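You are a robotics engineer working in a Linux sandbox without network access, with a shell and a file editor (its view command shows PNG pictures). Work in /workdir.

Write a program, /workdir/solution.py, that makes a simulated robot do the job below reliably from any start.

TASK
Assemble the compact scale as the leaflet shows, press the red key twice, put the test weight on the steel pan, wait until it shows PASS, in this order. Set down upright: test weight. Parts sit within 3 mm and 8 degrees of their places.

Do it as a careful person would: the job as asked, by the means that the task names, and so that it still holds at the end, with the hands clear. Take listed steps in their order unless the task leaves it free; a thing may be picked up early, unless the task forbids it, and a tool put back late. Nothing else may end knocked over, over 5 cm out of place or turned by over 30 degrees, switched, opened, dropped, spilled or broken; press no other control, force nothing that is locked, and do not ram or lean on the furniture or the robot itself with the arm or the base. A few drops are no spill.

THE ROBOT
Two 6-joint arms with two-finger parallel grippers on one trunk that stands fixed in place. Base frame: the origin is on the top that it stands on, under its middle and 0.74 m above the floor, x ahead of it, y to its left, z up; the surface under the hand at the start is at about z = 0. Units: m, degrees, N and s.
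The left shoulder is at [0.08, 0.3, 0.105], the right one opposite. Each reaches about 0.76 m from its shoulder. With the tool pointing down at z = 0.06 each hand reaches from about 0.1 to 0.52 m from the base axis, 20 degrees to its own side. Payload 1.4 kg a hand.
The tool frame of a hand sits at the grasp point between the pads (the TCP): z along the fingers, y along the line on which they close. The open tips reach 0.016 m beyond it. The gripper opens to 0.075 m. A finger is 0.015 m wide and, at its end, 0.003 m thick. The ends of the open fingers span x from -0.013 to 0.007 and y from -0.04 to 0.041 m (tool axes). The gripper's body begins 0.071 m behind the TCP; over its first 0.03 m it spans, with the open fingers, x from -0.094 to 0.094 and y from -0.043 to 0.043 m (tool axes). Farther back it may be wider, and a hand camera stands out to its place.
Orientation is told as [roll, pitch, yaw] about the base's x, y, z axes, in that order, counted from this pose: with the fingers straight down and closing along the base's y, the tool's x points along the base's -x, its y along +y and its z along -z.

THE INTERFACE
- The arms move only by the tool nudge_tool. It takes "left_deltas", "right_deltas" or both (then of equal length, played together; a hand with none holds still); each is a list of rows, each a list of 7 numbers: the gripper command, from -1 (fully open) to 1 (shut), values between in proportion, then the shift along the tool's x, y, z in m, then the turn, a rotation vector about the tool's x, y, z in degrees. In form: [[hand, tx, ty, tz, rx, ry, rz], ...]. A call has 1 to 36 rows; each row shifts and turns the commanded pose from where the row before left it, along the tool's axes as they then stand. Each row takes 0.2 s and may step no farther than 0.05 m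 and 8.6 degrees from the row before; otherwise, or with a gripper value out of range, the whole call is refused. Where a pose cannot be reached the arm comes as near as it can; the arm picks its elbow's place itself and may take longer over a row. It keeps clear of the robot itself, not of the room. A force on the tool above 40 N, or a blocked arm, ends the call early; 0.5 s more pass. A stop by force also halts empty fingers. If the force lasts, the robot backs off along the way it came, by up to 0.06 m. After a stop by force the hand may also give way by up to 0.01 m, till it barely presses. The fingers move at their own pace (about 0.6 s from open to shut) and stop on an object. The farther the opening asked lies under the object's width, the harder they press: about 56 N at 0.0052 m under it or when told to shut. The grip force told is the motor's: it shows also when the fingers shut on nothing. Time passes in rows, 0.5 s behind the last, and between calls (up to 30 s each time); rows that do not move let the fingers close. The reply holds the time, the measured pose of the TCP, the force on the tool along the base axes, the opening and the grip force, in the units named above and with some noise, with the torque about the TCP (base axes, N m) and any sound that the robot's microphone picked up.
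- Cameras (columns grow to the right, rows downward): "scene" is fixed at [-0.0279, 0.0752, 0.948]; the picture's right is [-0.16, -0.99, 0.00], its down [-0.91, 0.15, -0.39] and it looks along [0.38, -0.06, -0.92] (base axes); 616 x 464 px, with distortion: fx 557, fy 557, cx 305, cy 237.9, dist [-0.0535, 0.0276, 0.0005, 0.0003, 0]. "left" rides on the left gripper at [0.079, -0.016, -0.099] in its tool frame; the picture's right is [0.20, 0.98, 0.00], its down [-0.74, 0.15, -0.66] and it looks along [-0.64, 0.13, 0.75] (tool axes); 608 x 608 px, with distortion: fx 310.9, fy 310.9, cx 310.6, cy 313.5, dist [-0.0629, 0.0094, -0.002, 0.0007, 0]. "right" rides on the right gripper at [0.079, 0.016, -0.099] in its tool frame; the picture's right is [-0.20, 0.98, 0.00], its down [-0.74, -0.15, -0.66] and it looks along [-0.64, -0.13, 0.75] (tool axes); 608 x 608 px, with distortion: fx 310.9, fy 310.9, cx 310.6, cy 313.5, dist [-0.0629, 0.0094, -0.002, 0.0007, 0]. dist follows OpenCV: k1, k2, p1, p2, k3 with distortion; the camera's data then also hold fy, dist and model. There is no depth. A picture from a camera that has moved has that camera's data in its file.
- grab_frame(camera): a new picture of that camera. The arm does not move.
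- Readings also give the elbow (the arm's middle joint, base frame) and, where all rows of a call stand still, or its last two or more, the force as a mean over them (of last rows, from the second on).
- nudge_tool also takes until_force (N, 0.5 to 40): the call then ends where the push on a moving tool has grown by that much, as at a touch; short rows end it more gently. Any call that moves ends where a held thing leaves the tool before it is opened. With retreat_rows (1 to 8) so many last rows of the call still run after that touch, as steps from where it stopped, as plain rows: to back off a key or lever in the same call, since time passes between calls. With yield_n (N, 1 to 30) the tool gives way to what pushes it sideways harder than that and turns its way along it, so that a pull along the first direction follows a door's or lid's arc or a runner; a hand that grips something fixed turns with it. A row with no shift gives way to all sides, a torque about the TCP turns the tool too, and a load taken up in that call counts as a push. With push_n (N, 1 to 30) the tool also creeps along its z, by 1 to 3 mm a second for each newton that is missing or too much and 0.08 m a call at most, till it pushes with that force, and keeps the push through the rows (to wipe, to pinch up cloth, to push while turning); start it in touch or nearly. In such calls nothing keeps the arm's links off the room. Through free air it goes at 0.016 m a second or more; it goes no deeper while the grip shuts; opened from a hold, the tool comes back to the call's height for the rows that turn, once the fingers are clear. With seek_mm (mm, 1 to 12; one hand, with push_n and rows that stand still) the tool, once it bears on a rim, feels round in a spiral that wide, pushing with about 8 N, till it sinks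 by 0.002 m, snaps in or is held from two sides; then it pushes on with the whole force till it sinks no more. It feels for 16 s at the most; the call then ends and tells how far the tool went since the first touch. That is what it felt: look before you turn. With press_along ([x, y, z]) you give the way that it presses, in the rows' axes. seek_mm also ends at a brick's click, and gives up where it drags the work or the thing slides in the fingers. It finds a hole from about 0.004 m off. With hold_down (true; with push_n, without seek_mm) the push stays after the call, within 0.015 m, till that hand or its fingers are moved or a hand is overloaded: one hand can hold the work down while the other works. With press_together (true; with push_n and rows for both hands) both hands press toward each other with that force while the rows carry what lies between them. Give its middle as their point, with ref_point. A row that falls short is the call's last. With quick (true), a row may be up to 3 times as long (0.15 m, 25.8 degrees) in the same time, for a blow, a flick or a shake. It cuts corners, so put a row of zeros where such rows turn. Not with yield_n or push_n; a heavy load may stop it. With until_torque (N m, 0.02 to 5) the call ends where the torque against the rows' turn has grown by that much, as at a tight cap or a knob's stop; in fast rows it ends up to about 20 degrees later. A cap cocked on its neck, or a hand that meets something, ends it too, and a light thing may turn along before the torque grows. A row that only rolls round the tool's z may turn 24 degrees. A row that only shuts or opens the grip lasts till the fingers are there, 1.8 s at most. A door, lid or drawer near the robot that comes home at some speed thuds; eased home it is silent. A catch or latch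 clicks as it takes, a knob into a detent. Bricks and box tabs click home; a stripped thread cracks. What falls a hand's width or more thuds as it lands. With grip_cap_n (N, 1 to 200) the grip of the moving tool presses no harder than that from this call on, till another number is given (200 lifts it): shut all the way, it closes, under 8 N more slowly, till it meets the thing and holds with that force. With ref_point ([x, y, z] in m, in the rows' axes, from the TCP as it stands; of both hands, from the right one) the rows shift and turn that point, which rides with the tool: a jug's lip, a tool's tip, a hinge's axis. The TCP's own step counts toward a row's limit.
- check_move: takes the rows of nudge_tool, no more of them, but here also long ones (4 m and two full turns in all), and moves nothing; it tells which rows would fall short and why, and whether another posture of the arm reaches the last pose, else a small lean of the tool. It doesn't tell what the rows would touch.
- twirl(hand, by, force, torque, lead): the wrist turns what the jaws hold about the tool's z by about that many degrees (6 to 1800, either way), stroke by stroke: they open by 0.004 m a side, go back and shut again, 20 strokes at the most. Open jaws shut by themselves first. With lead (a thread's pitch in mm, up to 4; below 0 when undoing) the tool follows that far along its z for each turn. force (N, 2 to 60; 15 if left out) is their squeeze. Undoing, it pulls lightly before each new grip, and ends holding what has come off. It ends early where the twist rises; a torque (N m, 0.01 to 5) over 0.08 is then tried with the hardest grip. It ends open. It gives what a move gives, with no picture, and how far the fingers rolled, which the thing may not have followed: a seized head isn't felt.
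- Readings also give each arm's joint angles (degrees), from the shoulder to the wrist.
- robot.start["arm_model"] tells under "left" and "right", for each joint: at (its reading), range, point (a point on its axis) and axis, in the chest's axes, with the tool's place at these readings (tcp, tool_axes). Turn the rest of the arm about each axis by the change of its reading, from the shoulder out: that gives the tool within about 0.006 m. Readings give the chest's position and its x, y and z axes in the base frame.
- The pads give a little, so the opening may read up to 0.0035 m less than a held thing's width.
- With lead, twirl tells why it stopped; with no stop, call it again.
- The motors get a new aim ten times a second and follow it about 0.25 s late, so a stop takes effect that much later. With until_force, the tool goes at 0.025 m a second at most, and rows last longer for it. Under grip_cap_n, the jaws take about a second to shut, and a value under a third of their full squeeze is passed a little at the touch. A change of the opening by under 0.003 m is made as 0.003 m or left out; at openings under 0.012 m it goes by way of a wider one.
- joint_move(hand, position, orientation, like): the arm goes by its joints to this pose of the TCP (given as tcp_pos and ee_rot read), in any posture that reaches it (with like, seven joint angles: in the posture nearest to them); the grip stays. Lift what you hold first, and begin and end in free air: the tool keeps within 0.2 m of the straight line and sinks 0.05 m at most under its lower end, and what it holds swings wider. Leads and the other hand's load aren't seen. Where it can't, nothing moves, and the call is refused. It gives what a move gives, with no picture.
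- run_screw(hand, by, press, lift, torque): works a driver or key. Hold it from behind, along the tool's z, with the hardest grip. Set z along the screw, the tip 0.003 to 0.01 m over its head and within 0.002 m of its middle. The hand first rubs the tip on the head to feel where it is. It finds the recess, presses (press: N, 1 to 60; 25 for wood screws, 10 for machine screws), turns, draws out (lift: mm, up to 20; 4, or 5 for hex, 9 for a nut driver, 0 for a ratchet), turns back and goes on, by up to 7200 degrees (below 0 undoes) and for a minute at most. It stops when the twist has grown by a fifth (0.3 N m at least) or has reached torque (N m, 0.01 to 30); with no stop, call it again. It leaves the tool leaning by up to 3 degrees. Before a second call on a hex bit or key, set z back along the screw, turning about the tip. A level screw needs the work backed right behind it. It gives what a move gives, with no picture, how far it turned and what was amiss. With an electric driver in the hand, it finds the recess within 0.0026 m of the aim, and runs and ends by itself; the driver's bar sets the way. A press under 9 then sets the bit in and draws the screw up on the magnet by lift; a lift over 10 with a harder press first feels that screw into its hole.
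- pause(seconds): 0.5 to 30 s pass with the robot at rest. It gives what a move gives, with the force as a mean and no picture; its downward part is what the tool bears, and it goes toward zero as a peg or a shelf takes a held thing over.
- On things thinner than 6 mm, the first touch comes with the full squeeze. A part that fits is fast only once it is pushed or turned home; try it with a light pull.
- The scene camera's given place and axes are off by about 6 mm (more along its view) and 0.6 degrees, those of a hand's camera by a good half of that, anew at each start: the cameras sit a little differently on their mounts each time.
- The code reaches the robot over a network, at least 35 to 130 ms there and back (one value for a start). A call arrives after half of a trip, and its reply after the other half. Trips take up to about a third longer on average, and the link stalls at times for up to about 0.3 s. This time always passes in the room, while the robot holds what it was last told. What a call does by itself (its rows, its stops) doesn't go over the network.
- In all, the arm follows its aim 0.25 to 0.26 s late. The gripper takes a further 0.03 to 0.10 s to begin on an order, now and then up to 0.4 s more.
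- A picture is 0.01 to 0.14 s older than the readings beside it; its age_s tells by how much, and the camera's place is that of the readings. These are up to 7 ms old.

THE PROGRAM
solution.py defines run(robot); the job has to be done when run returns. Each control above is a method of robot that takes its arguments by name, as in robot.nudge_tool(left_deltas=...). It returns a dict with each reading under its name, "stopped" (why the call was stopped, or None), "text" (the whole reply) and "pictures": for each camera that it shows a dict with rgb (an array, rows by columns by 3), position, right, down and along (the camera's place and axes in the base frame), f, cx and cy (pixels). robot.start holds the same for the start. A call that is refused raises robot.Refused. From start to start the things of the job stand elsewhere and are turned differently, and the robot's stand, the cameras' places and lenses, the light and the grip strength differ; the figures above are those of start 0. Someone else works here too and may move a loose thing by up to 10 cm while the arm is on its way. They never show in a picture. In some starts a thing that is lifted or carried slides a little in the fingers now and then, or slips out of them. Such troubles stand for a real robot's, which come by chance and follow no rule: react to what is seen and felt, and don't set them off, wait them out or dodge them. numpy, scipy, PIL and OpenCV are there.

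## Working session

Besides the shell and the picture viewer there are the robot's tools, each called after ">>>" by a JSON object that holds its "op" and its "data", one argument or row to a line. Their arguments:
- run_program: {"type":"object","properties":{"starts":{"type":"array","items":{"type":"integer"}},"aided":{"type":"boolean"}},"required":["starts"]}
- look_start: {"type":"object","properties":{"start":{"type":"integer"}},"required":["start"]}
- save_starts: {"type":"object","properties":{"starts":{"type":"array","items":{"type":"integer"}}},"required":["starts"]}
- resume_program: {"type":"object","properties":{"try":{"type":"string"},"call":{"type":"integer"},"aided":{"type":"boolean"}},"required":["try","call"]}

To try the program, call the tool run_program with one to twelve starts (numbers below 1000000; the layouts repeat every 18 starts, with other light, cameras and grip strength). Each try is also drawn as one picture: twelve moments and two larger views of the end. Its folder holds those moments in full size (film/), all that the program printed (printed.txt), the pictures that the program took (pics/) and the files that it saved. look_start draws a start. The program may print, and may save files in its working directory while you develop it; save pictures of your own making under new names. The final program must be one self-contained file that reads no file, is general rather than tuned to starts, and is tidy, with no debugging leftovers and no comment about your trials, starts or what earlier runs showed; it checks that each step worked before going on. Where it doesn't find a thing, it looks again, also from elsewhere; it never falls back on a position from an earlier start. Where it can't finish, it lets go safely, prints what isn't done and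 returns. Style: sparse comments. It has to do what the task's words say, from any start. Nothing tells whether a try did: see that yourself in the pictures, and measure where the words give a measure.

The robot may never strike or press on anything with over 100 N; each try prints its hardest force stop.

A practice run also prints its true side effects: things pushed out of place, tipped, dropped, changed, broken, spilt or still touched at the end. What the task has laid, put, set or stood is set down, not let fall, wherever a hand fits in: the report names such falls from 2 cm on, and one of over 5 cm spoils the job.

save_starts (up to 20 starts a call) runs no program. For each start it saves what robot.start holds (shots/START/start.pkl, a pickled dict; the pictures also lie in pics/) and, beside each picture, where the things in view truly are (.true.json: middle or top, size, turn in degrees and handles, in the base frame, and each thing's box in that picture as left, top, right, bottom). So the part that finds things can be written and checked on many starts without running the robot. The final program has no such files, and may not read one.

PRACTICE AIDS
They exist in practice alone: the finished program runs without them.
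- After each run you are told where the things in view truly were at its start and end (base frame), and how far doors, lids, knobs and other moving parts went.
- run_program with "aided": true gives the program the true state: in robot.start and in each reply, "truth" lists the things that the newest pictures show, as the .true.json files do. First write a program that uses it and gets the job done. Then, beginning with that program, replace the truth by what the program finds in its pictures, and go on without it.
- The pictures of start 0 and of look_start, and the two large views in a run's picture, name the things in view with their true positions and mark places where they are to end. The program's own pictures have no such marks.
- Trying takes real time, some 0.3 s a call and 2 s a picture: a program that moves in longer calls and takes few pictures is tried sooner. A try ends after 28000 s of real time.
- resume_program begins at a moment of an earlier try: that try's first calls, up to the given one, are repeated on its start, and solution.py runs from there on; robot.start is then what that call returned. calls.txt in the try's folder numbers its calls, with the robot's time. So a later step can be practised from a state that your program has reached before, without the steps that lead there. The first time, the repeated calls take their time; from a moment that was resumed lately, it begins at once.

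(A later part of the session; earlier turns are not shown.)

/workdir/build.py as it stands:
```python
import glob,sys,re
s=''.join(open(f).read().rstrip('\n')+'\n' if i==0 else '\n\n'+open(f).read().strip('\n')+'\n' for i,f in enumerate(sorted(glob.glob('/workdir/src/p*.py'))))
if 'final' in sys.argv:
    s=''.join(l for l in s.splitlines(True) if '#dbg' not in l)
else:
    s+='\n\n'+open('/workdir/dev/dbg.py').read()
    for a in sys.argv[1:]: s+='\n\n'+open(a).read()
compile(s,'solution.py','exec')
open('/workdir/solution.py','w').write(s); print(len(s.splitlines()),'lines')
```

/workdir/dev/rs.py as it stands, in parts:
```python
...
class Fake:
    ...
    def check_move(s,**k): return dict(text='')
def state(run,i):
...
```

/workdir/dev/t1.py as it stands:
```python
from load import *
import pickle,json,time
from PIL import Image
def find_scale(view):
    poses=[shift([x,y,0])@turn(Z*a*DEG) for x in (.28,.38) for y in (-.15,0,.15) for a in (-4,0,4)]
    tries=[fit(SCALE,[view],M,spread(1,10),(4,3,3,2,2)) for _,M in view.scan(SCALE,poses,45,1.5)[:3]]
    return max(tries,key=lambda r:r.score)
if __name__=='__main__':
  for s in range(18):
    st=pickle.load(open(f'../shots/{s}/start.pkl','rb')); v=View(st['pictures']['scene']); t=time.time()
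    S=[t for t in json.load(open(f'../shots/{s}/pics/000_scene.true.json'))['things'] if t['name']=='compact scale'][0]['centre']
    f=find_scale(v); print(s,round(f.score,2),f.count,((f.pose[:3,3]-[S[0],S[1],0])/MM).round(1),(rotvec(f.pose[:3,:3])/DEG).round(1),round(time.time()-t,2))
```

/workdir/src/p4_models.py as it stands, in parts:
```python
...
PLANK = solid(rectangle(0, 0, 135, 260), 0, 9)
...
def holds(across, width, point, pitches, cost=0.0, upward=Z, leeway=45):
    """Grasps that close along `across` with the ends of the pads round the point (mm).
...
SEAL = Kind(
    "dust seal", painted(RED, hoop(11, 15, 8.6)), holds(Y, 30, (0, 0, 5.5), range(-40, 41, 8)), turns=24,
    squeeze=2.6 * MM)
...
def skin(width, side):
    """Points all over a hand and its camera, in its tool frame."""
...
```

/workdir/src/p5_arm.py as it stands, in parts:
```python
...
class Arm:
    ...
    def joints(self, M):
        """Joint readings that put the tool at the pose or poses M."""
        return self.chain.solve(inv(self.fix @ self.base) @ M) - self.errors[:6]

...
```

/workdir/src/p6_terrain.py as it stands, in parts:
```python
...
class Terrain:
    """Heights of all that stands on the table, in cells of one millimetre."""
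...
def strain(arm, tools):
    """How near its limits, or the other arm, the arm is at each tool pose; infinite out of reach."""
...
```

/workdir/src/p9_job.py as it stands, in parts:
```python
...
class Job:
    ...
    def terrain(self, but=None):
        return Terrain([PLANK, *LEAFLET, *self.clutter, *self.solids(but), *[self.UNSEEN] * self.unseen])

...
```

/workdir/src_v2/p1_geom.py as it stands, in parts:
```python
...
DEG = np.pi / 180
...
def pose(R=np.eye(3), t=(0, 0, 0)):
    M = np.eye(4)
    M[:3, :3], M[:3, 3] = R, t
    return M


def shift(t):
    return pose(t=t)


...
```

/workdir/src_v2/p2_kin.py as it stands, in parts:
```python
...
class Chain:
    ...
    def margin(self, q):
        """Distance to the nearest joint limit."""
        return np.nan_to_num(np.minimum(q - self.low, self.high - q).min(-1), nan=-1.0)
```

```bash
cd /workdir && sed -n 1,420p src/p9_job.py
```

```text
# ---------------------------------------------------------------- the job

class Astray(Failed):
    """A part is not where it was thought to be."""


class Part:
    """A part and its pose. While it is held, grasp is the tool's pose in its frame, and taken is that at the pick."""

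    def __init__(self, kind, M):
        self.kind, self.pose = kind, M
        self.arm, self.grasp, self.taken, self.origin, self.width = None, None, None, None, 0.0

    @property
    def solids(self):
        return [move(self.pose, corners) for corners in self.kind.solids]

    @property
    def middle(self):
        return move(self.pose, self.kind.middle)

    def bulk(self):
        """Points all over the hand and the part in it."""
        return np.vstack([skin(self.width, self.arm.side), move(inv(self.grasp), self.kind.points)])

    def in_hand(self, view, slides, lower=0.0):
        """Fits the part as it was taken, or so much lower; it may have slid along the given tool directions."""
        doubt, about = spread([0.7, 1.5, 0.7], [0.4, 0.5, 0.4]), adjoint(self.taken @ shift(PAD))
        slides = np.array(slides) * [1, 0, 1] * 1.2 * MM
        doubt[3:, 3:] += slides.T @ slides
        return fit(self.kind.shape, [view], shift(-lower * Z) @ self.arm.tool @ inv(self.taken), about @ doubt @ about.T)


def miss(kind, M, goal):
    """How far a part at M is from the goal: the shift of its middle and its turn, in world axes."""
    twin = min(kind.twins, key=lambda twin: norm(rotvec((M @ twin)[:3, :3] @ goal[:3, :3].T)))
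    R = aligning(goal[:3, 2], M[:3, 2]) if kind.round else (M @ twin)[:3, :3] @ goal[:3, :3].T
    return move(M, kind.middle) - move(goal, kind.middle), rotvec(R)


def sits(M, seat):
    off, turned = miss(seat.kind, M, seat.pose)
    return norm(off) < seat.tolerance and norm(turned) < 6 * DEG


def centred(grasp, planned):
    """The grasp that results when the fingers close on a part and square it up."""
    return planned @ exp(log(inv(planned) @ grasp) * [0, 1, 0, 1, 0, 1])


def clearance(tool, points, terrain):
    """The lift from the given pose after which the points are clear of everything near them."""
    return shift(Z * (max(0, -terrain.gaps(tool[None], points)[0, 2]) + 4 * MM))


class Job:
    SPOTS = np.array([(-0.15, 0.06), (-0.12, 0.25), (0.04, 0.28), (0.04, 0.14), (-0.05, 0.17)])
    UNSEEN = solid(rectangle(-30, 0, 230, 420), 0, 72)
    NUDGES = np.array([(0, 0, 0), (0, 0, 0), (0, -1.2, 0), (0, 1.2, 0), (1.2, 0, 0), (-1.2, 0, 0)]) * MM
    ORDER = (BATTERY, GUARD, SEAL, SUPPORT, COVER, PAN, LEVEL, WEIGHT)

    def __init__(self, robot):
        self.robot = robot
        scale = find_scale(View(robot.start["pictures"]["scene"]))
        if scale.score < 0.5:
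            raise Failed("the scale is not to be seen")
        base = inv(pose(rot(Z * rotvec(scale.pose[:3, :3])[2]), scale.pose[:3, 3] * [1, 1, 0]))
        self.arms = [Arm(robot, side, base) for side in SIDES]
        self.stand = [move(base, corners) for corners in STAND]
        self.clutter = [BODY, *FITTINGS, *PEGS, *self.stand]
        self.todo = [seat.kind for seat in ASSEMBLY + [WEIGHING]]
        self.loose, self.fitted, self.unseen = [], [], True

    def solids(self, but=None):
        return [corners for part in self.loose + self.fitted if part is not but for corners in part.solids]

    def terrain(self, but=None):
        return Terrain([PLANK, *LEAFLET, *self.clutter, *self.solids(but), *[self.UNSEEN] * self.unseen])

    def isolate(self, view, part):
        """The view with everything near the part covered, save what it stands on."""
        on_deck = (np.abs(part.middle[:2]) < BODY[:, :2].max(0)).all()
        return view if on_deck else view.without(self.clutter + self.solids(part), 1)

    # ------------------------------------------------------------ getting about

    def travel(self, arm, goals, terrain, points=None):
        """Takes the hand to the first of the goals to which there is a free way."""
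        self.make_room(arm)
        for goal in goals:
            way = route(arm, goal, terrain, skin(arm.opening, arm.side) if points is None else points)
            if way is not None:
                arm.parked = False
                return arm.run(way + way[-1:])
        return False

    def make_room(self, arm):
        for other in self.arms:
            if other is not arm:
                self.park(other)

    def park(self, arm):
        if not arm.parked:
            arm.fix, arm.opening = np.eye(4), arm.OPEN
            way = route(arm, arm.place(arm.rest), self.terrain(), skin(arm.opening, arm.side))
            arm.run(way or [q for q in (raised(arm, arm.tool, 0.06), arm.rest) if q is not None])
            arm.parked = True

    def look(self, arm):
        arm.fix = np.eye(4)
        view = arm.look()
        view.known = arm.register(view, self.solids())
        keep(view, self)  #dbg
        return view

    def observe(self, arm, point, distance, earlier=(), slant=25):
        """A view of the point from a new direction, in a list that is empty if there is none."""
        arm.fix, arm.opening, terrain = np.eye(4), arm.OPEN, self.terrain()
        if self.travel(arm, vantages(arm, np.asarray(point), distance, terrain, earlier, slant), terrain):
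            return [self.look(arm)]
        return []

    def close_ups(self, arm, part, slant):
        views = []
        for _ in range(2):
            views += self.observe(arm, part.middle, 0.165 + max(0, part.kind.middle[2] - 0.01) * 1.5, views, slant)
        return views

    # ------------------------------------------------------------ finding

    def calibrate(self, arm):
        views = []
        for x, distance in [(0, 0.26), (-0.02, 0.21), (0.02, 0.2), (-0.03, 0.19), (0, 0.19)] * 2:
            views += self.observe(arm, [x, 0, DECK], distance, views, 20)
            note("cal", arm.side, views[-1].known, views[-1].score)  #dbg
            if len(arm.sightings) >= 5:
                return views
        raise Failed("the %s camera does not find the scale" % arm.side)

    def survey(self):
        """Finds all loose parts anew."""
        before, self.loose, self.unseen, views, missing = self.loose, [], True, [], list(self.todo)
        for attempt in range(3):
            for arm, sign in zip(self.arms, (1, -1)):
                if not arm.sightings:
                    views += self.calibrate(arm)
                for x, y in self.SPOTS + attempt * np.array([-0.03, 0.03]):
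                    views += self.observe(arm, [x, sign * y, BOARD], 0.25, views * attempt, 10 + 10 * attempt)
            for view in views:
                if not view.known:
                    view.pose = view.arm.predict(view.joints)[0]
            for kind in sorted(missing, key=self.ORDER.index):
                clear = [view.without(self.clutter + self.solids(), 1) for view in views]
                found = detect(kind, clear, [part.pose for part in before if part.kind is kind])
                if any(part.kind is kind and part.origin is not None for part in before) and not (found and found.score > SURE):
                    found = max(filter(None, [found, self.search_scale(kind)]), key=merit, default=None)
                note("found", kind.name, found and found.score, found and versus(self, Part(kind, found.pose)))  #dbg
                if found:
                    self.loose.append(Part(kind, found.pose))
                    missing.remove(kind)
            if not missing:
                self.unseen = False
                return
        raise Failed("the %s cannot be found" % missing[0].name)

    def search_scale(self, kind):
        """Looks for a part that may have fallen onto the scale."""
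        views, twins = [], [corners for part in self.loose + self.fitted if part.kind is kind for corners in part.solids]
        for arm, slant in zip(self.arms[::-1], (5, 25)):
            views += self.observe(arm, DECK * Z, 0.23, views, slant)
        return detect_on_scale(kind, [view.without(twins, 1) for view in views]) if views else None

    def inspect(self, arm, part):
        """Measures a part from near by, and checks that its neighbours have not been moved."""
        views = self.close_ups(arm, part, 28)
        for other in self.loose:
            if norm(other.middle - part.middle) < 0.16 and views:
                clear = clearest([self.isolate(view, other) for view in views], other.kind, other.pose, 2)
                if clear:
                    found = (polish if other is part else measure)(other.kind, clear, other.pose)
                    note("inspect", other.kind.name, found.score, found.count, miss(other.kind, found.pose, other.pose)[0] / MM, versus(self, Part(other.kind, found.pose)))  #dbg
                    if found.score < other.kind.least - 0.1:
                        raise Astray("the %s is not where it was" % other.kind.name)
                    if other is part:
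                        part.pose = found.pose

    def feel(self, part):
        arm = part.arm
        if arm.width < part.width - 7 * MM:
            part.arm = None
            self.withdraw(arm)
            raise Astray("the %s has slipped from the hand" % part.kind.name)

    def regard(self, part):
        """Looks how a held part sits in the hand, and where that is; tells whether it can be made out."""
        self.feel(part)
        arm = part.arm
        kind = part.kind  #dbg
        part.pose = arm.tool @ inv(part.grasp)
        view, uprights = self.look(arm), [arm.tool[2, :3], (part.origin @ part.taken)[2, :3]]
        found = part.in_hand(view, uprights)
        if found.score < 0.5:
            slid = part.in_hand(view, uprights, 5 * MM)
            note("  SLID" if slid.score > found.score + 0.15 else "  wide", found.score, slid.score)  #dbg
            found = slid if slid.score > found.score + 0.15 else found
        note("held", view.known, view.score, found.score, found.count, log(shift(-PAD) @ inv(part.taken) @ inv(found.pose) @ arm.tool @ shift(PAD)) / UNITS, arm.width / MM, versus(self, Part(kind, found.pose)))  #dbg
        seen = found.score > 0.3
        part.grasp = inv(found.pose) @ arm.tool if seen else part.grasp
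        part.pose = arm.tool @ inv(part.grasp)
        mark(view, part)  #dbg
        return seen

    def shows(self, arm, word, looks):
        """Waits for the display to show the word."""
        views = []
        for attempt in range(looks):
            if attempt % 3 == 0:
                views += self.observe(arm, DISPLAY, 0.15, views, 15)
            else:
                self.robot.pause(seconds=0.5 + 0.2 * attempt)
                views.append(self.look(arm))
            note("display", word, views and read_display(views[-1]))  #dbg
            if views and read_display(views[-1]) == word:
                return True
        return False

    # ------------------------------------------------------------ handling

    def approach(self, step, barred):
        """Takes the open hand over a part; gives the lift that is left to go down, or bars a pose of the move."""
        arm, terrain = step.arm, self.terrain()
        self.make_room(arm)
        arm.opening = min(step.width + REACHING, arm.OPEN)
        rise = clearance(step.tool, skin(arm.opening, arm.side), terrain)
        if not arm.allows([arm.joints(step.place)]):
            barred.add(step.place.tobytes())
        elif arm.allows([arm.joints(step.tool)]) and self.travel(arm, [shift(12 * MM * Z) @ rise @ step.tool], terrain):
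            return rise
        else:
            barred.add(step.tool.tobytes())
        return None

    def pick(self, part, step, rise):
        """Takes the part under the hand and lifts it."""
        arm, kind, planned = step.arm, part.kind, inv(part.pose) @ step.tool
        for _ in range(3):
            arm.descend(rise @ part.pose @ planned, 3 * MM, 4 * MM)
            view = self.isolate(self.look(arm), part)
            about = adjoint(inv(part.pose) @ shift(part.middle))
            found = fit(kind.shape, [view], part.pose, about @ spread([1, 1, 2], [2, 2, 0.5]) @ about.T)
            off = (arm.tool - rise @ found.pose @ planned)[:3, 3]
            note("hover", view.known, found.score, found.count, miss(kind, found.pose, part.pose)[0] / MM, off / MM)  #dbg
            if found.score < kind.least - 0.15:
                raise Astray("the %s is not under the hand" % kind.name)
            part.pose = found.pose
            if norm(off[:2]) < 3 * MM:
                break
        arm.descend(part.pose @ planned, 1.8 * MM, 1.3 * MM)
        part.arm, part.width, part.origin = arm, step.width, part.pose
        note("down", log(inv(part.pose @ planned) @ arm.tool) / UNITS)  #dbg
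        arm.grip(max(0, step.width - kind.squeeze), grip_cap_n=kind.force)
        if kind is SEAL and arm.width > step.width - MM:
            arm.grip(arm.width - 3.5 * MM)
        note("shut", arm.width / MM, step.width / MM, arm.reply[arm.side + "_grasp_force"])  #dbg
        if not -6 * MM < arm.width - step.width < 3 * MM:
            self.release(part, REACHING)
            raise Astray("the fingers missed the %s" % kind.name)
        view = self.look(arm)
        part.taken = centred(inv(part.pose) @ arm.tool, planned)
        found = part.in_hand(view, [np.cross(arm.tool[2, :3], Y)])
        part.grasp = part.taken = inv(found.pose) @ arm.tool if found.score > 0.3 else part.taken
        arm.load, arm.unsure = kind.weight, 10.0
        arm.glide(shift(Z * (0.025 + arm.load * 1.5 * MM)) @ arm.tool, pace=0.3)
        self.regard(part)

    def withdraw(self, arm):
        arm.load, arm.unsure = 0.0, 10.0
        way = [raised(arm, arm.tool, height) for height in (0.008, 0.02, 0.04)]
        arm.run([q for q in way if q is not None] or [arm.aim], 0.4)

    def release(self, part, spare):
        arm, part.arm = part.arm, None
        arm.grip(part.width + spare, grip_cap_n=200)
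        self.withdraw(arm)

    def carry(self, part, goal):
        """Brings the held part over the goal; gives the lift that is left to go down, or None."""
        arm, terrain = part.arm, self.terrain(part)
        rise = clearance(goal @ part.grasp, part.bulk(), terrain)
        high = shift(10 * MM * Z) @ rise @ goal @ part.grasp
        if np.isfinite(strain(arm, np.array([high, goal @ part.grasp]))).all():
            near = norm((arm.tool - high)[:2, 3]) < 8 * MM and norm(log(inv(high) @ arm.tool)[:3]) < 6 * DEG
            if near or self.travel(arm, [high], terrain, part.bulk()):
                return rise
        self.feel(part)
        return None

    def set_aside(self, part, first=()):
        """Sets the held part down on a free spot."""
        arm, kind, terrain = part.arm, part.kind, self.terrain(part)

        def others():
            goals = [goal for goal, _ in stages(kind, part.pose, terrain)] + [part.origin]
            for lift in (0, 4 * MM, 9 * MM):
                options = [grasp_costs(arm, kind, shift(lift * Z) @ goal, terrain, part.grasp[None], np.array([part.width]), REACHING)
                           for goal in goals]
                for cost, tool in sorted(options, key=lambda option: option[0][0])[:8]:
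                    if np.isfinite(cost[0]):
                        yield tool[0] @ inv(part.grasp)

        for goal in itertools.chain(first, others()):
            rise = self.carry(part, goal)
            if rise is not None:
                self.regard(part)
                arm.descend(rise @ goal @ part.grasp, 3 * MM, 4 * MM)
                arm.glide(goal @ part.grasp, free=False)
                arm.push(1.5 + arm.load)
                upright = pose(aligning(goal[:3, 2], Z) @ goal[:3, :3], goal[:3, 3]) if goal[2, 2] > 0.7 else goal
                part.pose = shift(Z * (floor(goal[:3, 3]) - move(upright, kind.corners)[:, 2].min())) @ upright
                note("aside", goal[:3, 3] / MM)  #dbg
                return self.release(part, REACHING)
        raise Failed("there is no place to set the %s down" % kind.name)

    def aim(self, part, goal):
        """Lines the held part up just above the goal; gives the lift that is left to go down, or None."""
        for attempt in range(4):
            rise = self.carry(part, goal)
            if rise is None:
                return None
            part.arm.descend(rise @ goal @ part.grasp, 1.5 * MM, 3 * MM)
            seen = self.regard(part)
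            off, turned = miss(part.kind, part.pose, rise @ goal)
            note("off", off / MM, turned / DEG)  #dbg
            if seen and norm(off[:2]) < 1.5 * MM and off[2] > -3.5 * MM and norm(turned) < 2 * DEG:
                return rise
        return None

    def lower(self, part, goal, rise, seat):
        """Lowers the held part into its seat and pushes it home; tells whether it got there."""
        arm, start = part.arm, part.arm.tool

        def within(height):
            seen = self.regard(part)
            off, turned = miss(part.kind, part.pose, goal)
            note("within", height / MM, off / MM, turned / DEG, arm.reply[arm.side + "_ft_force"], arm.heard)  #dbg
            return seen and off[2] < height and norm(off[:2]) < 2.7 * MM and norm(turned) < 5 * DEG

        arm.heard, entry = "", min(rise[2, 3], (start - goal @ part.grasp)[2, 3]) - 3 * MM
        arm.glide(shift(entry * Z) @ goal @ part.grasp, goal @ part.grasp, free=False)
        if within(6.5 * MM) or "snap" in arm.heard:
            for force in seat.pushes:
                if "snap" in arm.heard or not arm.push(force + arm.load):
                    break
                note("push", force, *[a / u for a, u in zip(miss(part.kind, arm.tool @ inv(part.grasp), goal), (MM, DEG))], arm.reply[arm.side + "_ft_force"], arm.heard)  #dbg
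            arm.push(0.5 + arm.load)
            if "snap" in arm.heard or within(1.2 * MM if seat.snaps else 4 * MM):
                return True
        arm.glide(shift(5 * MM * Z) @ start)
        return False

    def insert(self, part, goal, seat):
        """Puts the held part into its seat, if that can be done with the present grasp."""
        bias = np.zeros(3)
        for nudge in self.NUDGES:
            aimed = shift(bias if bias.any() else nudge) @ goal
            rise = self.aim(part, aimed)
            if rise is None:
                return False
            if self.lower(part, aimed, rise, seat):
                return True
            # A part that has landed on a rim is highest on that side.
            high = np.cross(Z, miss(part.kind, part.pose, aimed)[1])
            bias = (aimed - goal)[:3, 3] - 1.2 * MM * unit(high) if norm(high) > 3.5 * DEG else np.zeros(3)
        return False

    def seated(self, arm, part, seat):
        """Checks by sound or by sight that a part that was let go sits in its seat."""
        kind, part.pose = part.kind, seat.pose
        if "snap" in arm.heard:
            return True
        views = self.close_ups(arm, part, 30)
        there = fit(kind.shape, views, seat.pose, spread(1.5, 0.8), (4, 3, 2, 2))
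        found = there if there.score > SURE else polish(kind, views, seat.pose)
        note("SEATED", kind.name, there.score, *[a / u for a, u in zip(miss(kind, there.pose, seat.pose), (MM, DEG))], found.score, miss(kind, found.pose, seat.pose)[0] / MM, versus(self, Part(kind, there.pose)))  #dbg
        found = there if there.score > max(0.4, found.score - 0.15) else found
        if found.score < 0.4:
            raise Astray("the %s is not in its place" % kind.name)
        part.pose = found.pose
        return sits(part.pose, seat)

    def fetch(self, seat):
        """Picks up a part for the seat; gives it, the move that was chosen and the part's goal."""
        def moves(part):
            return plan(self.arms, part.kind, part.pose, seat.pose, self.terrain(part))

        options = [(step, part) for part in self.loose if part.kind is seat.kind for step in itertools.islice(moves(part), 1)]
        for first, part in sorted(options, key=lambda option: option[0].cost):
            self.inspect(first.arm, part)
            barred = set()
            for step in moves(part):
                if len(barred) < 40 and barred.isdisjoint([step.tool.tobytes(), step.place.tobytes()]):
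                    note("PLAN", part.kind.name, step.arm.side, step.cost, step.staged, step.width, step.goal[:3, 3] / MM, step.tool[:3, 2])  #dbg
                    goal, rise = step.place @ inv(step.tool) @ part.pose, self.approach(step, barred)
                    if rise is not None:
                        self.pick(part, step, rise)
                        return part, step, goal
        raise Failed("there is no way to take the %s" % seat.kind.name)

    def bring(self, seat):
        """Makes one move towards filling the seat; gives the part if it then sits there."""
        try:
            part, step, goal = self.fetch(seat)
            if step.staged or not self.insert(part, goal, seat):
                self.set_aside(part, [goal] * step.staged)
                return None
            self.release(part, LEAVING)
            return part if self.seated(step.arm, part, seat) else None
        except Astray as trouble:
            print("Looking again: %s." % trouble)
```

```bash
cd /workdir && sed -n 421,900p src/p9_job.py
```

```text
            note("ASTRAY", trouble)  #dbg
            self.survey()
            return next((part for part in self.loose if part.kind is seat.kind and not seat.snaps and sits(part.pose, seat)), None)

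    # ------------------------------------------------------------ the steps

    def install(self, seat):
        for _ in range(10):
            part = self.bring(seat)
            if part:
                note("DONE", part.kind.name)  #dbg
                part.pose = seat.pose
                self.loose.remove(part)
                self.fitted.append(part)
                self.todo.remove(part.kind)
                return
        raise Failed("the %s does not go into its place" % seat.kind.name)

    def press(self, word):
        """Presses the red key once, after which the display shows the word."""
        for force in (4, 7, 11):
            terrain = self.terrain()
            options = [(cost + extra, arm, tool) for arm in self.arms for extra, cost, tool in zip(
                TOUCH.costs, *grasp_costs(arm, TOUCH, shift(KEY), terrain, TOUCH.grasps, TOUCH.widths, 0))]
            for cost, arm, tool in sorted(options, key=lambda option: option[0]):
                self.make_room(arm)
                arm.opening = 0.0
                if np.isfinite(cost) and self.travel(arm, [shift(20 * MM * Z) @ tool], terrain):
                    break
            else:
                raise Failed("there is no way to the red key")
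            self.look(arm)
            arm.heard = ""
            arm.descend(tool, 2 * MM, 2 * MM)
            arm.push(force, 6 * MM + (arm.tool - tool)[2, 3], pace=0.05)
            note("pressing", force, (arm.tool - tool)[:3, 3] / MM, arm.reply[arm.side + "_ft_force"], arm.heard)  #dbg
            arm.glide(shift(20 * MM * Z) @ tool, pace=0.5)
            if self.shows(arm, word, 4) or "click" in arm.heard:
                return
        raise Failed("the red key does not respond")

    def wait_for_pass(self):
        if not any(self.shows(arm, "PASS", 8) for arm in sorted(self.arms, key=lambda arm: arm.parked)):
            raise Failed("the display does not show PASS")

    def clear_away(self):
        """Sets down whatever is still held, and takes both hands back."""
        for part in self.loose:
            if part.arm:
                self.set_aside(part)
        for arm in self.arms:
            self.park(arm)


def run(robot):
    steps = [("find the parts", Job.survey)]
    steps += [("fit the " + seat.kind.name, partial(Job.install, seat=seat)) for seat in ASSEMBLY]
    steps += [("press the red key", partial(Job.press, word="CAL")),
              ("press the red key again", partial(Job.press, word="SOOO")),
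              ("put the test weight on the pan", partial(Job.install, seat=WEIGHING)),
              ("wait for PASS", Job.wait_for_pass)]
    job = None
    try:
        job = Job(robot)
        _STATE["job"] = job  #dbg
        while steps:
            steps[0][1](job)
            del steps[0]
        print("The scale is assembled and shows PASS.")
    except (Failed, robot.Refused) as trouble:
        print("Stopped: %s. Not done: %s." % (trouble, "; ".join(name for name, _ in steps)))
    try:
        if job:
            job.clear_away()
    except (Failed, robot.Refused) as trouble:
        print("The hands are not clear: %s." % trouble)
```

```bash
cd /workdir && cat dev/dbg.py && cat dev/lg.sh && cat dev/rs.py dev/rs2.py dev/sv.py dev/load.py && ls dev runs runs/* | head -150
```

```text
# ---- dev hooks (prepended in debug builds)
import pickle as _pk, time as _time
UNITS = np.array([DEG] * 3 + [MM] * 3)
_LOG = open('log.txt', 'w'); _V = []; _T0 = _time.time(); _TRUTH = {}; _STATE = dict(calls=0, t=0.0, S=None)
def _f(a):
    if isinstance(a, (np.ndarray, list, tuple)):
        try: return '[' + ' '.join('%.1f' % x if abs(x) > 1 or True else '%.2f' % x for x in np.ravel(a)) + ']'
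        except Exception: return str(a)
    if isinstance(a, (float, np.floating)): return '%.2f' % a
    return str(a)
def note(*a):
    _LOG.write('c%d v%d %s\n' % (_STATE['calls'], len(_V) - 1, ' '.join(map(_f, a)))); _LOG.flush()
def _eat(r):
    if not isinstance(r, dict): return
    _STATE['t'] = r.get('t', _STATE['t'])
    tr = [t for t in r.get('truth') or [] if 'centre' in t]
    if tr: _STATE['truth'] = tr
    for t in tr:
        _TRUTH.setdefault(t['name'], {}); 
        if t['name'] == 'compact scale' and _STATE['S'] is None: _STATE['S'] = np.array(t['centre']) * [1, 1, 0]
    for n in {t['name'] for t in tr}: _TRUTH[n] = [t for t in tr if t['name'] == n] + [t for t in _TRUTH[n] if n == 'penlight battery'][:4]
class Spy:
    def __init__(self, robot):
        self.r = robot; self.start = robot.start; self.Refused = robot.Refused; _eat(robot.start)
    def __getattr__(self, name):
        def call(**k):
            r = getattr(self.r, name)(**k); _STATE['calls'] += 1; _eat(r)
            if r.get('stopped') or any('out of reach' in q for q in r): note('!!', name, r.get('stopped'), [(q, r[q]) for q in r if 'out of reach' in q])
            if name in ('nudge_tool', 'pause'):
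                odd = [l for l in r['text'].splitlines() if not l.startswith(('t:', 'left_', 'right_', 'chest ', 'left joints allow', 'right joints allow', 'truth'))]
                odd = [l for l in odd if not l.startswith('stops so far')]
                if odd and not odd[0].startswith('heard: snap') and not odd[0].startswith('heard: click'): note('SAYS', [l[:150] for l in odd[:3]], [q for q in r if not q.startswith(('left', 'right', 'chest')) and q not in ('stopped', 'text', 't', 'pictures', 'truth')])
            return r
        return call
def versus(job, part):
    ts = [t for n, l in _TRUTH.items() if n.endswith(part.kind.name) for t in l]
    if not ts or _STATE['S'] is None: return ''
    t = min(ts, key=lambda t: norm(t['centre'] - _STATE['S'] - part.middle))
    return 'err' + _f((part.middle - t['centre'] + _STATE['S']) / MM) + ' tilt %s' % t['tilt']
def keep(view, job):
    d = {a: b for a, b in view.__dict__.items() if a not in ('arm', 'image', 'covered')}
    d.update(side=view.arm.side, camera=view.arm.camera, png=cv2.imencode('.png', view.image.astype(np.uint8))[1], cov=cv2.imencode('.png', view.covered)[1],
             truth=_STATE.get('truth'), call=_STATE['calls'], parts=[(p.kind.name, p.pose) for p in job.loose + job.fitted], width=view.arm.width, errors=view.arm.errors)
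    _V.append(d)
def mark(view, part):
    _V[-1]['mark'] = (part.kind.name, part.pose); _V[-1]['taken'] = part.taken
def dump(job):
    _pk.dump(dict(V=_V, S=_STATE['S'], base=job.arms[0].foot @ shift(-job.arms[0].chain.points[0])), open('log.pkl', 'wb'))
    print('calls', _STATE['calls'], 'views', len(_V), 't', _STATE['t'], 'real', round(_time.time() - _T0))
_run = run
def run(robot):
    try: _run(Spy(robot))
    finally: dump(_STATE['job'])
#!/bin/bash
# compact trouble summary of runs
for d in /workdir/runs/$1*; do echo "== $(basename $d): $(grep -v "^Looking" $d/printed.txt | head -1 | cut -c1-90)"
awk '/ PLAN /{if($0~/True/)st++; pl++} / off /{of++} / within 6/{wi++} / SLID/{sl++} /ASTRAY|!!/{print "    " substr($0,1,130)} / aside /{as++} / DONE /{n=$NF; printf "%s:%s", substr(n,1,3), (pl>1?"P" pl:"") (as?"A" as:"") (of>2?"o" of:"") (wi>1?"w" wi:"") (sl?"S" sl:""); printf " "; pl=st=of=wi=sl=as=0} END{print " | rest P" pl " A" as " o" of " w" wi " S" sl}' $d/log.txt; done
from sv import *
def note(*a): pass
class Fake:
    Refused=Exception
    def __init__(s): s.start=pickle.load(open('/workdir/shots/5/start.pkl','rb'))
    def check_move(s,**k): return dict(text='')
def state(run,i):
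    D=pickle.load(open(glob.glob(f'/workdir/runs/{run}/log.pkl')[0],'rb')); v=unpackv(D['V'][i])
    job=Job.__new__(Job); R=Fake(); job.robot=R; job.arms=[Arm(R,s,D['base']) for s in SIDES]
    job.stand=[move(D['base'],c) for c in STAND]; job.clutter=[BODY,*FITTINGS,*PEGS,*job.stand]; job.unseen=False; job.fitted=[]
    job.loose=[Part(KK[n],M) for n,M in v.parts]
    for a in job.arms:
        for w in D['V'][:i+1]:
            if w['side']==a.side and w.get('known'): a.sightings.append((w['joints'],w['pose'],spread(.1,.5)))
        a.calibrate()
    arm=job.arms[SIDES.index(v.side)]; arm.q=v.joints-arm.play(v.joints); arm.aim=arm.q.copy(); arm.width=arm.opening=v.width
    arm.fix=v.pose@inv(v.camera)@inv(arm.tool)
    part=None
    if hasattr(v,'mark'):
        part=min([p for p in job.loose if p.kind.name==v.mark[0]],key=lambda p:norm(p.pose[:3,3]-v.mark[1][:3,3])); part.pose=v.mark[1]
        part.arm=arm; part.grasp=part.taken=inv(part.pose)@arm.tool; part.width=v.width+.001
    return job,arm,part,v
if __name__=='__main__':
    job,arm,part,v=state('023_start5',51)
    T=job.terrain(part); goal=ASSEMBLY[3].pose
    print(arm.q/DEG, arm.chain.low/DEG, arm.chain.high/DEG, arm.tool.round(3))
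    print(T.gaps(arm.tool[None],part.bulk()))
    for inw in (0,.06):
        for h in (0,.025,.05,.08):
            q=raised(arm,arm.tool,h,inw); print(inw,h,q is not None and (q/DEG).round(),q is not None and T.gaps((arm.fix@arm.place(q))[None],part.bulk()).round(3))
from rs import *
for run,i,k,seat in (('025_start6',-1,LEVEL,ASSEMBLY[3]),('025_start4',119,WEIGHT,WEIGHING),('025_start1',60,LEVEL,ASSEMBLY[3])):
    D=pickle.load(open(f'/workdir/runs/{run}/log.pkl','rb')); i=i%len(D['V'])
    job,arm,part,v=state(run,i)
    for a in job.arms: a.fix=np.eye(4)
    part=[p for p in job.loose if p.kind is k][0]; t=time.time()
    ms=list(plan(job.arms,k,part.pose,seat.pose,job.terrain(part))); print(run,part.middle.round(3),len(ms),round(time.time()-t,1))
    seen=set()
    for m in ms:
        if m.tool.tobytes() not in seen and len(seen)<8:
            seen.add(m.tool.tobytes()); print('  ',m.arm.side,round(m.cost,1),m.staged,m.tool[:3,2].round(2),'->',m.place[:3,2].round(2),(m.goal[:3,3]/MM).round(),m.goal[2,2].round(2),(m.arm.joints(m.tool)/DEG).round())
from dv import *
import sys
KK={k.name:k for k in (BATTERY,COVER,LEVEL,SEAL,GUARD,SUPPORT,PAN,WEIGHT)}
def show(run,idx,half=110,size=400,cols=4,gamma=.8):
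    D=pickle.load(open(glob.glob(f'/workdir/runs/{run}*/log.pkl')[0],'rb')); ims=[]
    for i in idx:
        v=unpackv(D['V'][i]); tool=v.pose@inv(v.camera)
        if hasattr(v,'mark'): k=KK[v.mark[0]]; c=move(v.mark[1],k.middle); uv=v.edges(k.shape,v.mark[1]).pixels
        else: c=move(tool,[0,0,.03]); uv=np.vstack([np.zeros((0,2))]+[v.edges(KK[n].shape,M,5).pixels for n,M in v.parts])
        im=crop(v,c,half,size,gamma,uv); cv2.putText(im,str(i),(3,14),0,.5,(255,255,0)); ims.append(im)
    save(ims,cols)
if __name__=='__main__':
    o=dict(a.split('=') for a in sys.argv[2:] if '=' in a)
    show(sys.argv[1],[int(a) for a in sys.argv[2:] if '=' not in a],**{k:float(v) if k=='gamma' else int(v) for k,v in o.items()})
import glob,numpy as np
np.set_printoptions(suppress=True,linewidth=200)
for _f in sorted(glob.glob('/workdir/src/p*.py')):
    exec(compile(open(_f).read(),_f,'exec'))
dev:
__pycache__
a_desc.py
a_self.py
a_settle.py
an1.py
an2.py
an3.py
an4.py
an5.py
ba0.pkl
c1.py
c2.py
cal.pkl
cam.py
crop.py
d1.py
d2.py
d3.py
dbg.py
dsp.py
dv.py
e_band.py
e_desc.py
e_seal.py
e_self.py
e_settle.py
e_wait.py
e_walk.py
ex.py
ex2.py
fit.py
g1.py
g2.py
g3.py
g4.py
g5.py
g6.py
kin.py
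land.py
lay.py
lg.sh
load.py
mont.py
mv.py
pba.py
pl.py
pl2.py
q1.py
q2.py
q3.py
q4.py
rs.py
rs1.py
rs2.py
s1.py
s2.py
s3.py
s4.py
scale_ba.py
sv.pkl
sv.py
t1.py
z1.py
z2.py
z3.py
z4.py
z5.py

runs:
002_start0
003_start6
004_start1
005_start1
006_start2
007_start10
007_start15
007_start8
008_start1
009_start0
009_start5
010_start11
010_start14
010_start15
010_start4
010_start5
010_start6
011_start8
012_start2
012_start8
013_start8
014_start2
014_start8
015_start2
016_start2
016_start3
017_start2
017_start3
018_start2
018_start3
019_start9
020_start9
021_start9
022_start0
022_start3
023_start0
023_start1
023_start5
023_start6
024_start1
024_start4
024_start5
024_start6
025_start1
025_start10
025_start4
025_start6
025_start7
025_start8
026_start11
026_start12
026_start13
026_start14
026_start2
026_start9

runs/002_start0:
calls.txt
film
film.png
pics
printed.txt
solution.py

runs/003_start6:
calls.txt
film
film.png
log.pkl
pics
printed.txt
solution.py

runs/004_start1:
calls.txt
film
film.png
log.pkl
pics
printed.txt
```

View /workdir/start0/pics/000_scene.png

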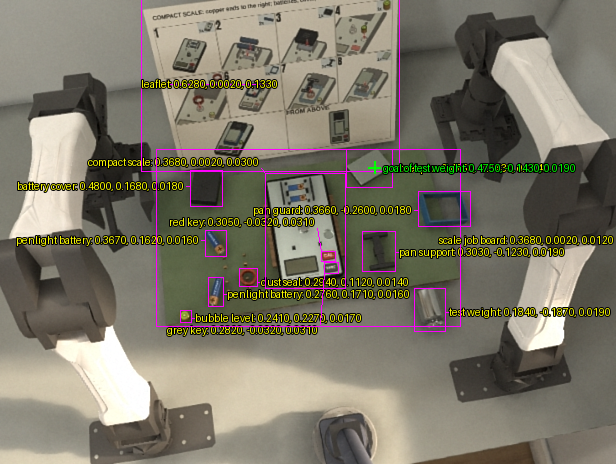

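```bash
cd /workdir && grep -n "seal" runs/026_start12/log.txt | cut -c1-170 | head -30; tail -5 runs/026_start12/log.txt | cut -c1-170; cat dev/dv.py; sed -n 205,230p runs/026_start12/calls.txt | cut -c1-200
```

```text
14:c63 v19 found dust seal 0.95 err[0.0 0.3 -0.1] tilt 37
22:c71 v21 inspect dust seal 0.88 73 [0.3 2.0 -0.8] err[0.3 2.3 -1.0] tilt 37
105:c205 v52 inspect dust seal 0.91 226 [0.2 -0.1 -0.3] err[0.2 0.2 -0.4] tilt 37
106:c205 v52 PLAN dust seal left 1.93 False 0.03 [-4.0 0.0 30.0] [0.3 -0.0 -0.9]
107:c207 v52 PLAN dust seal left 2.02 False 0.03 [-4.0 0.0 30.0] [0.2 -0.0 -1.0]
108:c209 v52 PLAN dust seal left 3.48 False 0.03 [-4.0 0.0 30.0] [0.1 -0.3 -0.9]
c199 v50 DONE bubble level
c205 v52 inspect dust seal 0.91 226 [0.2 -0.1 -0.3] err[0.2 0.2 -0.4] tilt 37
c205 v52 PLAN dust seal left 1.93 False 0.03 [-4.0 0.0 30.0] [0.3 -0.0 -0.9]
c207 v52 PLAN dust seal left 2.02 False 0.03 [-4.0 0.0 30.0] [0.2 -0.0 -1.0]
c209 v52 PLAN dust seal left 3.48 False 0.03 [-4.0 0.0 30.0] [0.1 -0.3 -0.9]
from load import *
from t1 import find_scale
import pickle,time
def ori(arm,p,yaw,tilt,az=None):
    f=arm.foot[:3,3]
    az=np.arctan2(p[1]-f[1],p[0]-f[0]) if az is None else az*DEG
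    return pose(rot(tilt*DEG*np.array([np.sin(az),-np.cos(az),0]))@rot(yaw*DEG*Z)@DOWN,p)
def go(arm,p,yaw,tilt,az=None):
    arm.fix=np.eye(4); q=arm.joints(ori(arm,np.array(p,float),yaw,tilt,az))
    if arm.chain.margin(q)<2*DEG: print('UNREACH',arm.side,p,yaw,tilt); return False
    if not arm.allows([q]): print('SELF',p,yaw,tilt); return False
    return arm.run([q,q])
def pack(v,**k):
    return dict(pic=dict(rgb=v.image.astype(np.uint8),f=v.focal[0],fy=v.focal[1],cx=v.centre[0],cy=v.centre[1],dist=v.dist,position=v.pose[:3,3],right=v.pose[:3,0],down=v.pose[:3,1],along=v.pose[:3,2]),side=v.arm.side,joints=v.joints,tool=v.pose@inv(v.arm.camera),width=v.arm.width,**k)
def setup(robot,L):
    f=find_scale(View(robot.start['pictures']['scene'])); S=f.pose; base=inv(pose(rot(Z*rotvec(S[:3,:3])[2]),S[:3,3]*[1,1,0]))
    arms=[Arm(robot,s,base) for s in SIDES]; park=[a.q.copy() for a in arms]
    for a,sg,pk in zip(arms,(1,-1),park):
        for p,yaw,tilt,az in (((0,.04,.135),-80,20,-40),((-.04,-.0,.12),-140,15,-70),((0,-.02,.11),-30,25,-60),((.03,.03,.135),40,25,0),((.05,0,.11),10,10,-40),((0,0,.11),-90,25,-100)):
            if go(a,[p[0],p[1]*sg,p[2]],yaw*sg,tilt,az*sg):
                v=a.look(); before=v.pose; t=time.time(); ok=a.register(v); d=log(inv(before@inv(a.camera))@v.pose@inv(a.camera))
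                print(a.side,ok,round(v.score,2),(d[:3]/DEG).round(2),(d[3:]/MM).round(1),round(time.time()-t,1)); L.append(pack(v,tag='cal'))
        a.run([pk])
    return arms,park
def unpack(l): return View(l['pic'])
def dots(v,uv,S=2,col=(255,0,255),im=None,gamma=1.0,r=10):
    if im is None: im=cv2.resize((255*(v.image/255)**gamma).astype(np.uint8),None,fx=S,fy=S,interpolation=cv2.INTER_CUBIC)
    for u in uv: cv2.circle(im,tuple(((u+.5)*S*16-8).round().astype(int)),r,col,-1,cv2.LINE_AA,4)
    return im
def save(ims,cols,name='a'):
    h=max(i.shape[0] for i in ims); w=max(i.shape[1] for i in ims); W=np.zeros((h*((len(ims)+cols-1)//cols),w*cols,3),np.uint8)
    for j,i in enumerate(ims): W[(j//cols)*h:(j//cols)*h+i.shape[0],(j%cols)*w:(j%cols)*w+i.shape[1]]=i
    cv2.imwrite(f'/workdir/v/{name}.png',W[...,::-1])
def ortho(v,M,u0,u1,v0,v1,res,gamma=1.0,grid=10):
    """picture of plane z=0 of frame M; columns x, rows y (mm)"""
    U,V=np.meshgrid(np.arange(u0,u1,res),np.arange(v0,v1,res)); im=v.sample(v.project(move(M,np.stack([U,V,0*U],-1)*MM)))
    im=(255*(im/255)**gamma).astype(np.uint8)
    if grid:
      for u in range(int(np.ceil(u0/grid))*grid,u1,grid):
        for w in range(int(np.ceil(v0/grid))*grid,v1,grid):
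            cv2.circle(im,(int(round((u-u0)/res)),int(round((w-v0)/res))),2 if u==0 or w==0 else 1,(255,0,0) if u==0 or w==0 else (255,255,0),-1)
    return im
def loadviews(f):
    out=[]
    for d in pickle.load(open(f,'rb')):
        v=View.__new__(View); v.__dict__=d; out.append(v)
    return out
def stack(Vs,M,u0,u1,v0,v1,res,gamma=1.0,grid=10,maxd=9):
    U,V=np.meshgrid(np.arange(u0,u1,res),np.arange(v0,v1,res)); P=move(M,np.stack([U,V,0*U],-1)*MM); A=[]
    for v in Vs:
        uv=v.project(P); ok=v.shows(uv)&(v.flatten(P)[1]<maxd)&(v.flatten(P)[1]>.03)
        if ok.mean()>.05: im=v.sample(uv).astype(np.float16); im[~ok]=np.nan; A.append(im)
    A=np.sort(np.array(A),0); n=np.isfinite(A).sum(0); im=np.nan_to_num(np.take_along_axis(A,(n//2)[None],0)[0]).astype(np.float32)
    im=(255*(im/255)**gamma).astype(np.uint8)
    for u in range(int(np.ceil(u0/grid))*grid,u1,grid):
        for w in range(int(np.ceil(v0/grid))*grid,v1,grid):
            cv2.circle(im,(int(round((u-u0)/res)),int(round((w-v0)/res))),2 if u%(5*grid)==0 and w%(5*grid)==0 else 1,(255,0,0) if u%(5*grid)==0 or w%(5*grid)==0 else (255,255,0),-1)
    return im
def fixed(base):
    robot=[solid(circle(60),0,600)]+[c for y in (-300,300) for c in (solid(rectangle(60,y,40,102),0,20),solid(circle(52)+[60,y],0,110))]
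    return [solid(rectangle(0,0,135,260),0,9),BODY,*PEGS,*FITTINGS,*[move(base,c) for c in robot],*LEAFLET]
def visit(arm,tools,terrain):
    arm.fix=np.eye(4)
    for M in tools:
        way=route(arm,M,terrain,skin(arm.opening,arm.side))
        if way is not None:
            arm.run(way+[way[-1]]); return True
    return False
def packv(v,**k):
    d={a:b for a,b in v.__dict__.items() if a not in('arm','image','covered')}; d['side']=v.arm.side; d['camera']=v.arm.camera
    d['png']=cv2.imencode('.png',v.image.astype(np.uint8))[1]; d['cov']=cv2.imencode('.png',v.covered)[1]; d.update(k); return d
def unpackv(d):
    v=View.__new__(View); v.__dict__=dict(d); v.image=cv2.imdecode(d['png'],-1).astype(np.float32); v.covered=cv2.imdecode(d['cov'],-1); return v
import glob
def dataset(runs=('009_start0','010_start*')):
    for r in runs:
        for f in sorted(glob.glob(f'/workdir/runs/{r}/log.pkl')):
            D=pickle.load(open(f,'rb')); D['name']=f.split('/')[-2]; yield D
def crop(v,c,half,size=300,gamma=.8,uv=()):
    u=v.project(c); S=size/(2*half); U,W=np.meshgrid(np.arange(size)/S-half+u[0],np.arange(size)/S-half+u[1])
    im=cv2.remap(v.image,U.astype(np.float32),W.astype(np.float32),cv2.INTER_CUBIC); im=(255*(np.clip(im,0,255)/255)**gamma).astype(np.uint8)
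    for p in uv: cv2.circle(im,tuple(((p-u+half)*S*16).round().astype(int)),12,(255,0,255),-1,cv2.LINE_AA,4)
    return im
205 319.1 s grab_frame
206 319.5 s check_move
207 319.7 s check_move
208 319.8 s check_move
209 320.0 s check_move
210 320.2 s check_move
211 320.3 s check_move
212 320.8 s check_move
213 324.0 s nudge_tool
```

```bash
cd /workdir/dev && python3 sv.py 026_start12 51 52 half=200 size=500 cols=2 && cat > rs3.py <<'E'
from rs import *
job,arm,part,v=state('026_start12',52)
for a in job.arms: a.fix=np.eye(4)
part=[p for p in job.loose if p.kind is SEAL][0]; T=job.terrain(part)
print(part.pose.round(3), arm.foot[:3,3])
for arm in job.arms:
    tools=part.pose@SEAL.twins[:,None]@SEAL.grasps
    tilt=np.arccos(-tools[...,2,2])/DEG; st=strain(arm,tools); st2=strain(arm,shift(.035*Z)@tools)
    risk=T.risk(tools.reshape(-1,4,4),skin(.044,arm.side)).reshape(tilt.shape)
    print(arm.side,(tilt<66).sum(),np.isfinite(st).sum(),np.isfinite(st+st2).sum(),np.isfinite(risk).sum(),np.isfinite(st+st2+risk).sum())
    for t,g in np.argwhere(np.isfinite(st+st2+risk)): print(t,g,tilt[t,g].round(),risk[t,g],st[t,g].round(1),(arm.joints(tools[t,g])/DEG).round(),tools[t,g,2,1].round(2))
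E
python3 rs3.py
```

```text
[[ 0.809 -0.032 -0.586 -0.135]
 [ 0.038  0.999 -0.002  0.231]
 [ 0.586 -0.021  0.81   0.009]
 [ 0.     0.     0.     1.   ]] [-0.26796153  0.30615053  0.064     ]
left 244 178 172 14 14
0 7 20.0 2.7 0.0 [ 35. -44. 153.  52.  99.  32.] -0.02
0 8 12.0 2.7 0.0 [ 28. -34. 149.  52.  93.  26.] -0.02
0 9 4.0 0.7 0.0 [ 24. -25. 145.  54.  88.  21.] -0.02
0 10 4.0 0.0 0.0 [ 20. -16. 141.  56.  85.  18.] -0.02
1 7 21.0 0.7 0.0 [ 25. -50. 155.  52.  92.  36.] -0.17
1 8 15.0 0.7 0.0 [ 17. -40. 152.  52.  85.  28.] -0.17
1 9 10.0 0.7 0.0 [ 11. -30. 149.  53.  80.  22.] -0.17
1 10 11.0 2.7 0.0 [  8. -20. 145.  54.  77.  17.] -0.17
2 8 20.0 0.7 0.0 [  4. -46. 155.  53.  77.  29.] -0.31
2 9 18.0 0.7 0.0 [ -2. -34. 152.  52.  72.  22.] -0.31
2 10 20.0 0.7 0.0 [ -5. -23. 149.  53.  69.  16.] -0.31
22 10 18.0 0.7 0.0 [ 42.  -5. 136.  60. 100.  17.] 0.27
23 9 8.0 2.7 0.0 [ 35. -19. 142.  55.  96.  20.] 0.13
23 10 9.0 0.7 0.0 [ 31. -11. 138.  58.  93.  17.] 0.13
right 244 0 0 0 0
```

View /workdir/v/a.png

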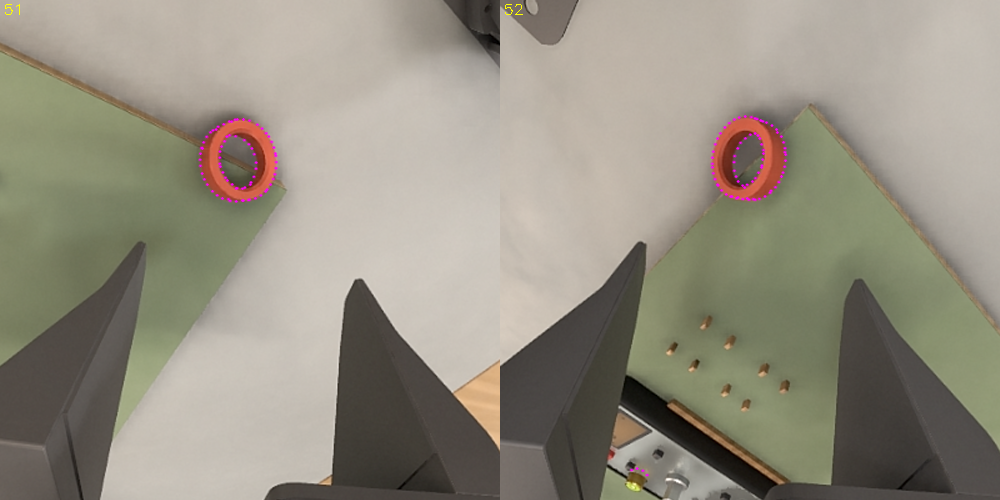

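```bash
cd /workdir && cat > dev/e_why.py <<'E'
def run(robot):
    job = Job(robot); arm = job.arms[0]
    M = np.array([[ 0.809,-0.032,-0.586,-0.135],[ 0.038,0.999,-0.002,0.231],[ 0.586,-0.021,0.81,0.009],[0,0,0,1]]); M[:3,:3]=Rotation.from_matrix(M[:3,:3]).as_matrix()
    T = Terrain([PLANK, *job.clutter])
    G = np.array([h[0] for h in holds(Y, 30, (0, 0, 5.5), range(16, 81, 8))])
    for t in (0, 1, 2, 22, 23, 11, 12, 13):
        out = []
        for g in range(len(G)):
            tool = M @ SEAL.twins[t] @ G[g]; q = arm.joints(tool)
            if arm.chain.margin(q) < 2 * DEG: out.append('-'); continue
            rows = arm.rows([q], 1.0)[:36]; r = robot.check_move(left_deltas=rows)['text']
            ok = 'fall short' not in r
            out.append('%d%s%s' % (q[2] / DEG, 'ok' if ok else 'NO', '' if np.isfinite(T.risk(tool[None], skin(.044, 'left'))[0]) else 't'))
            if not ok and t == 0 and g < 2: print(r[:400])
        print(t, out)
E
python3 build.py dev/e_why.py
```

```text
1671 lines
```

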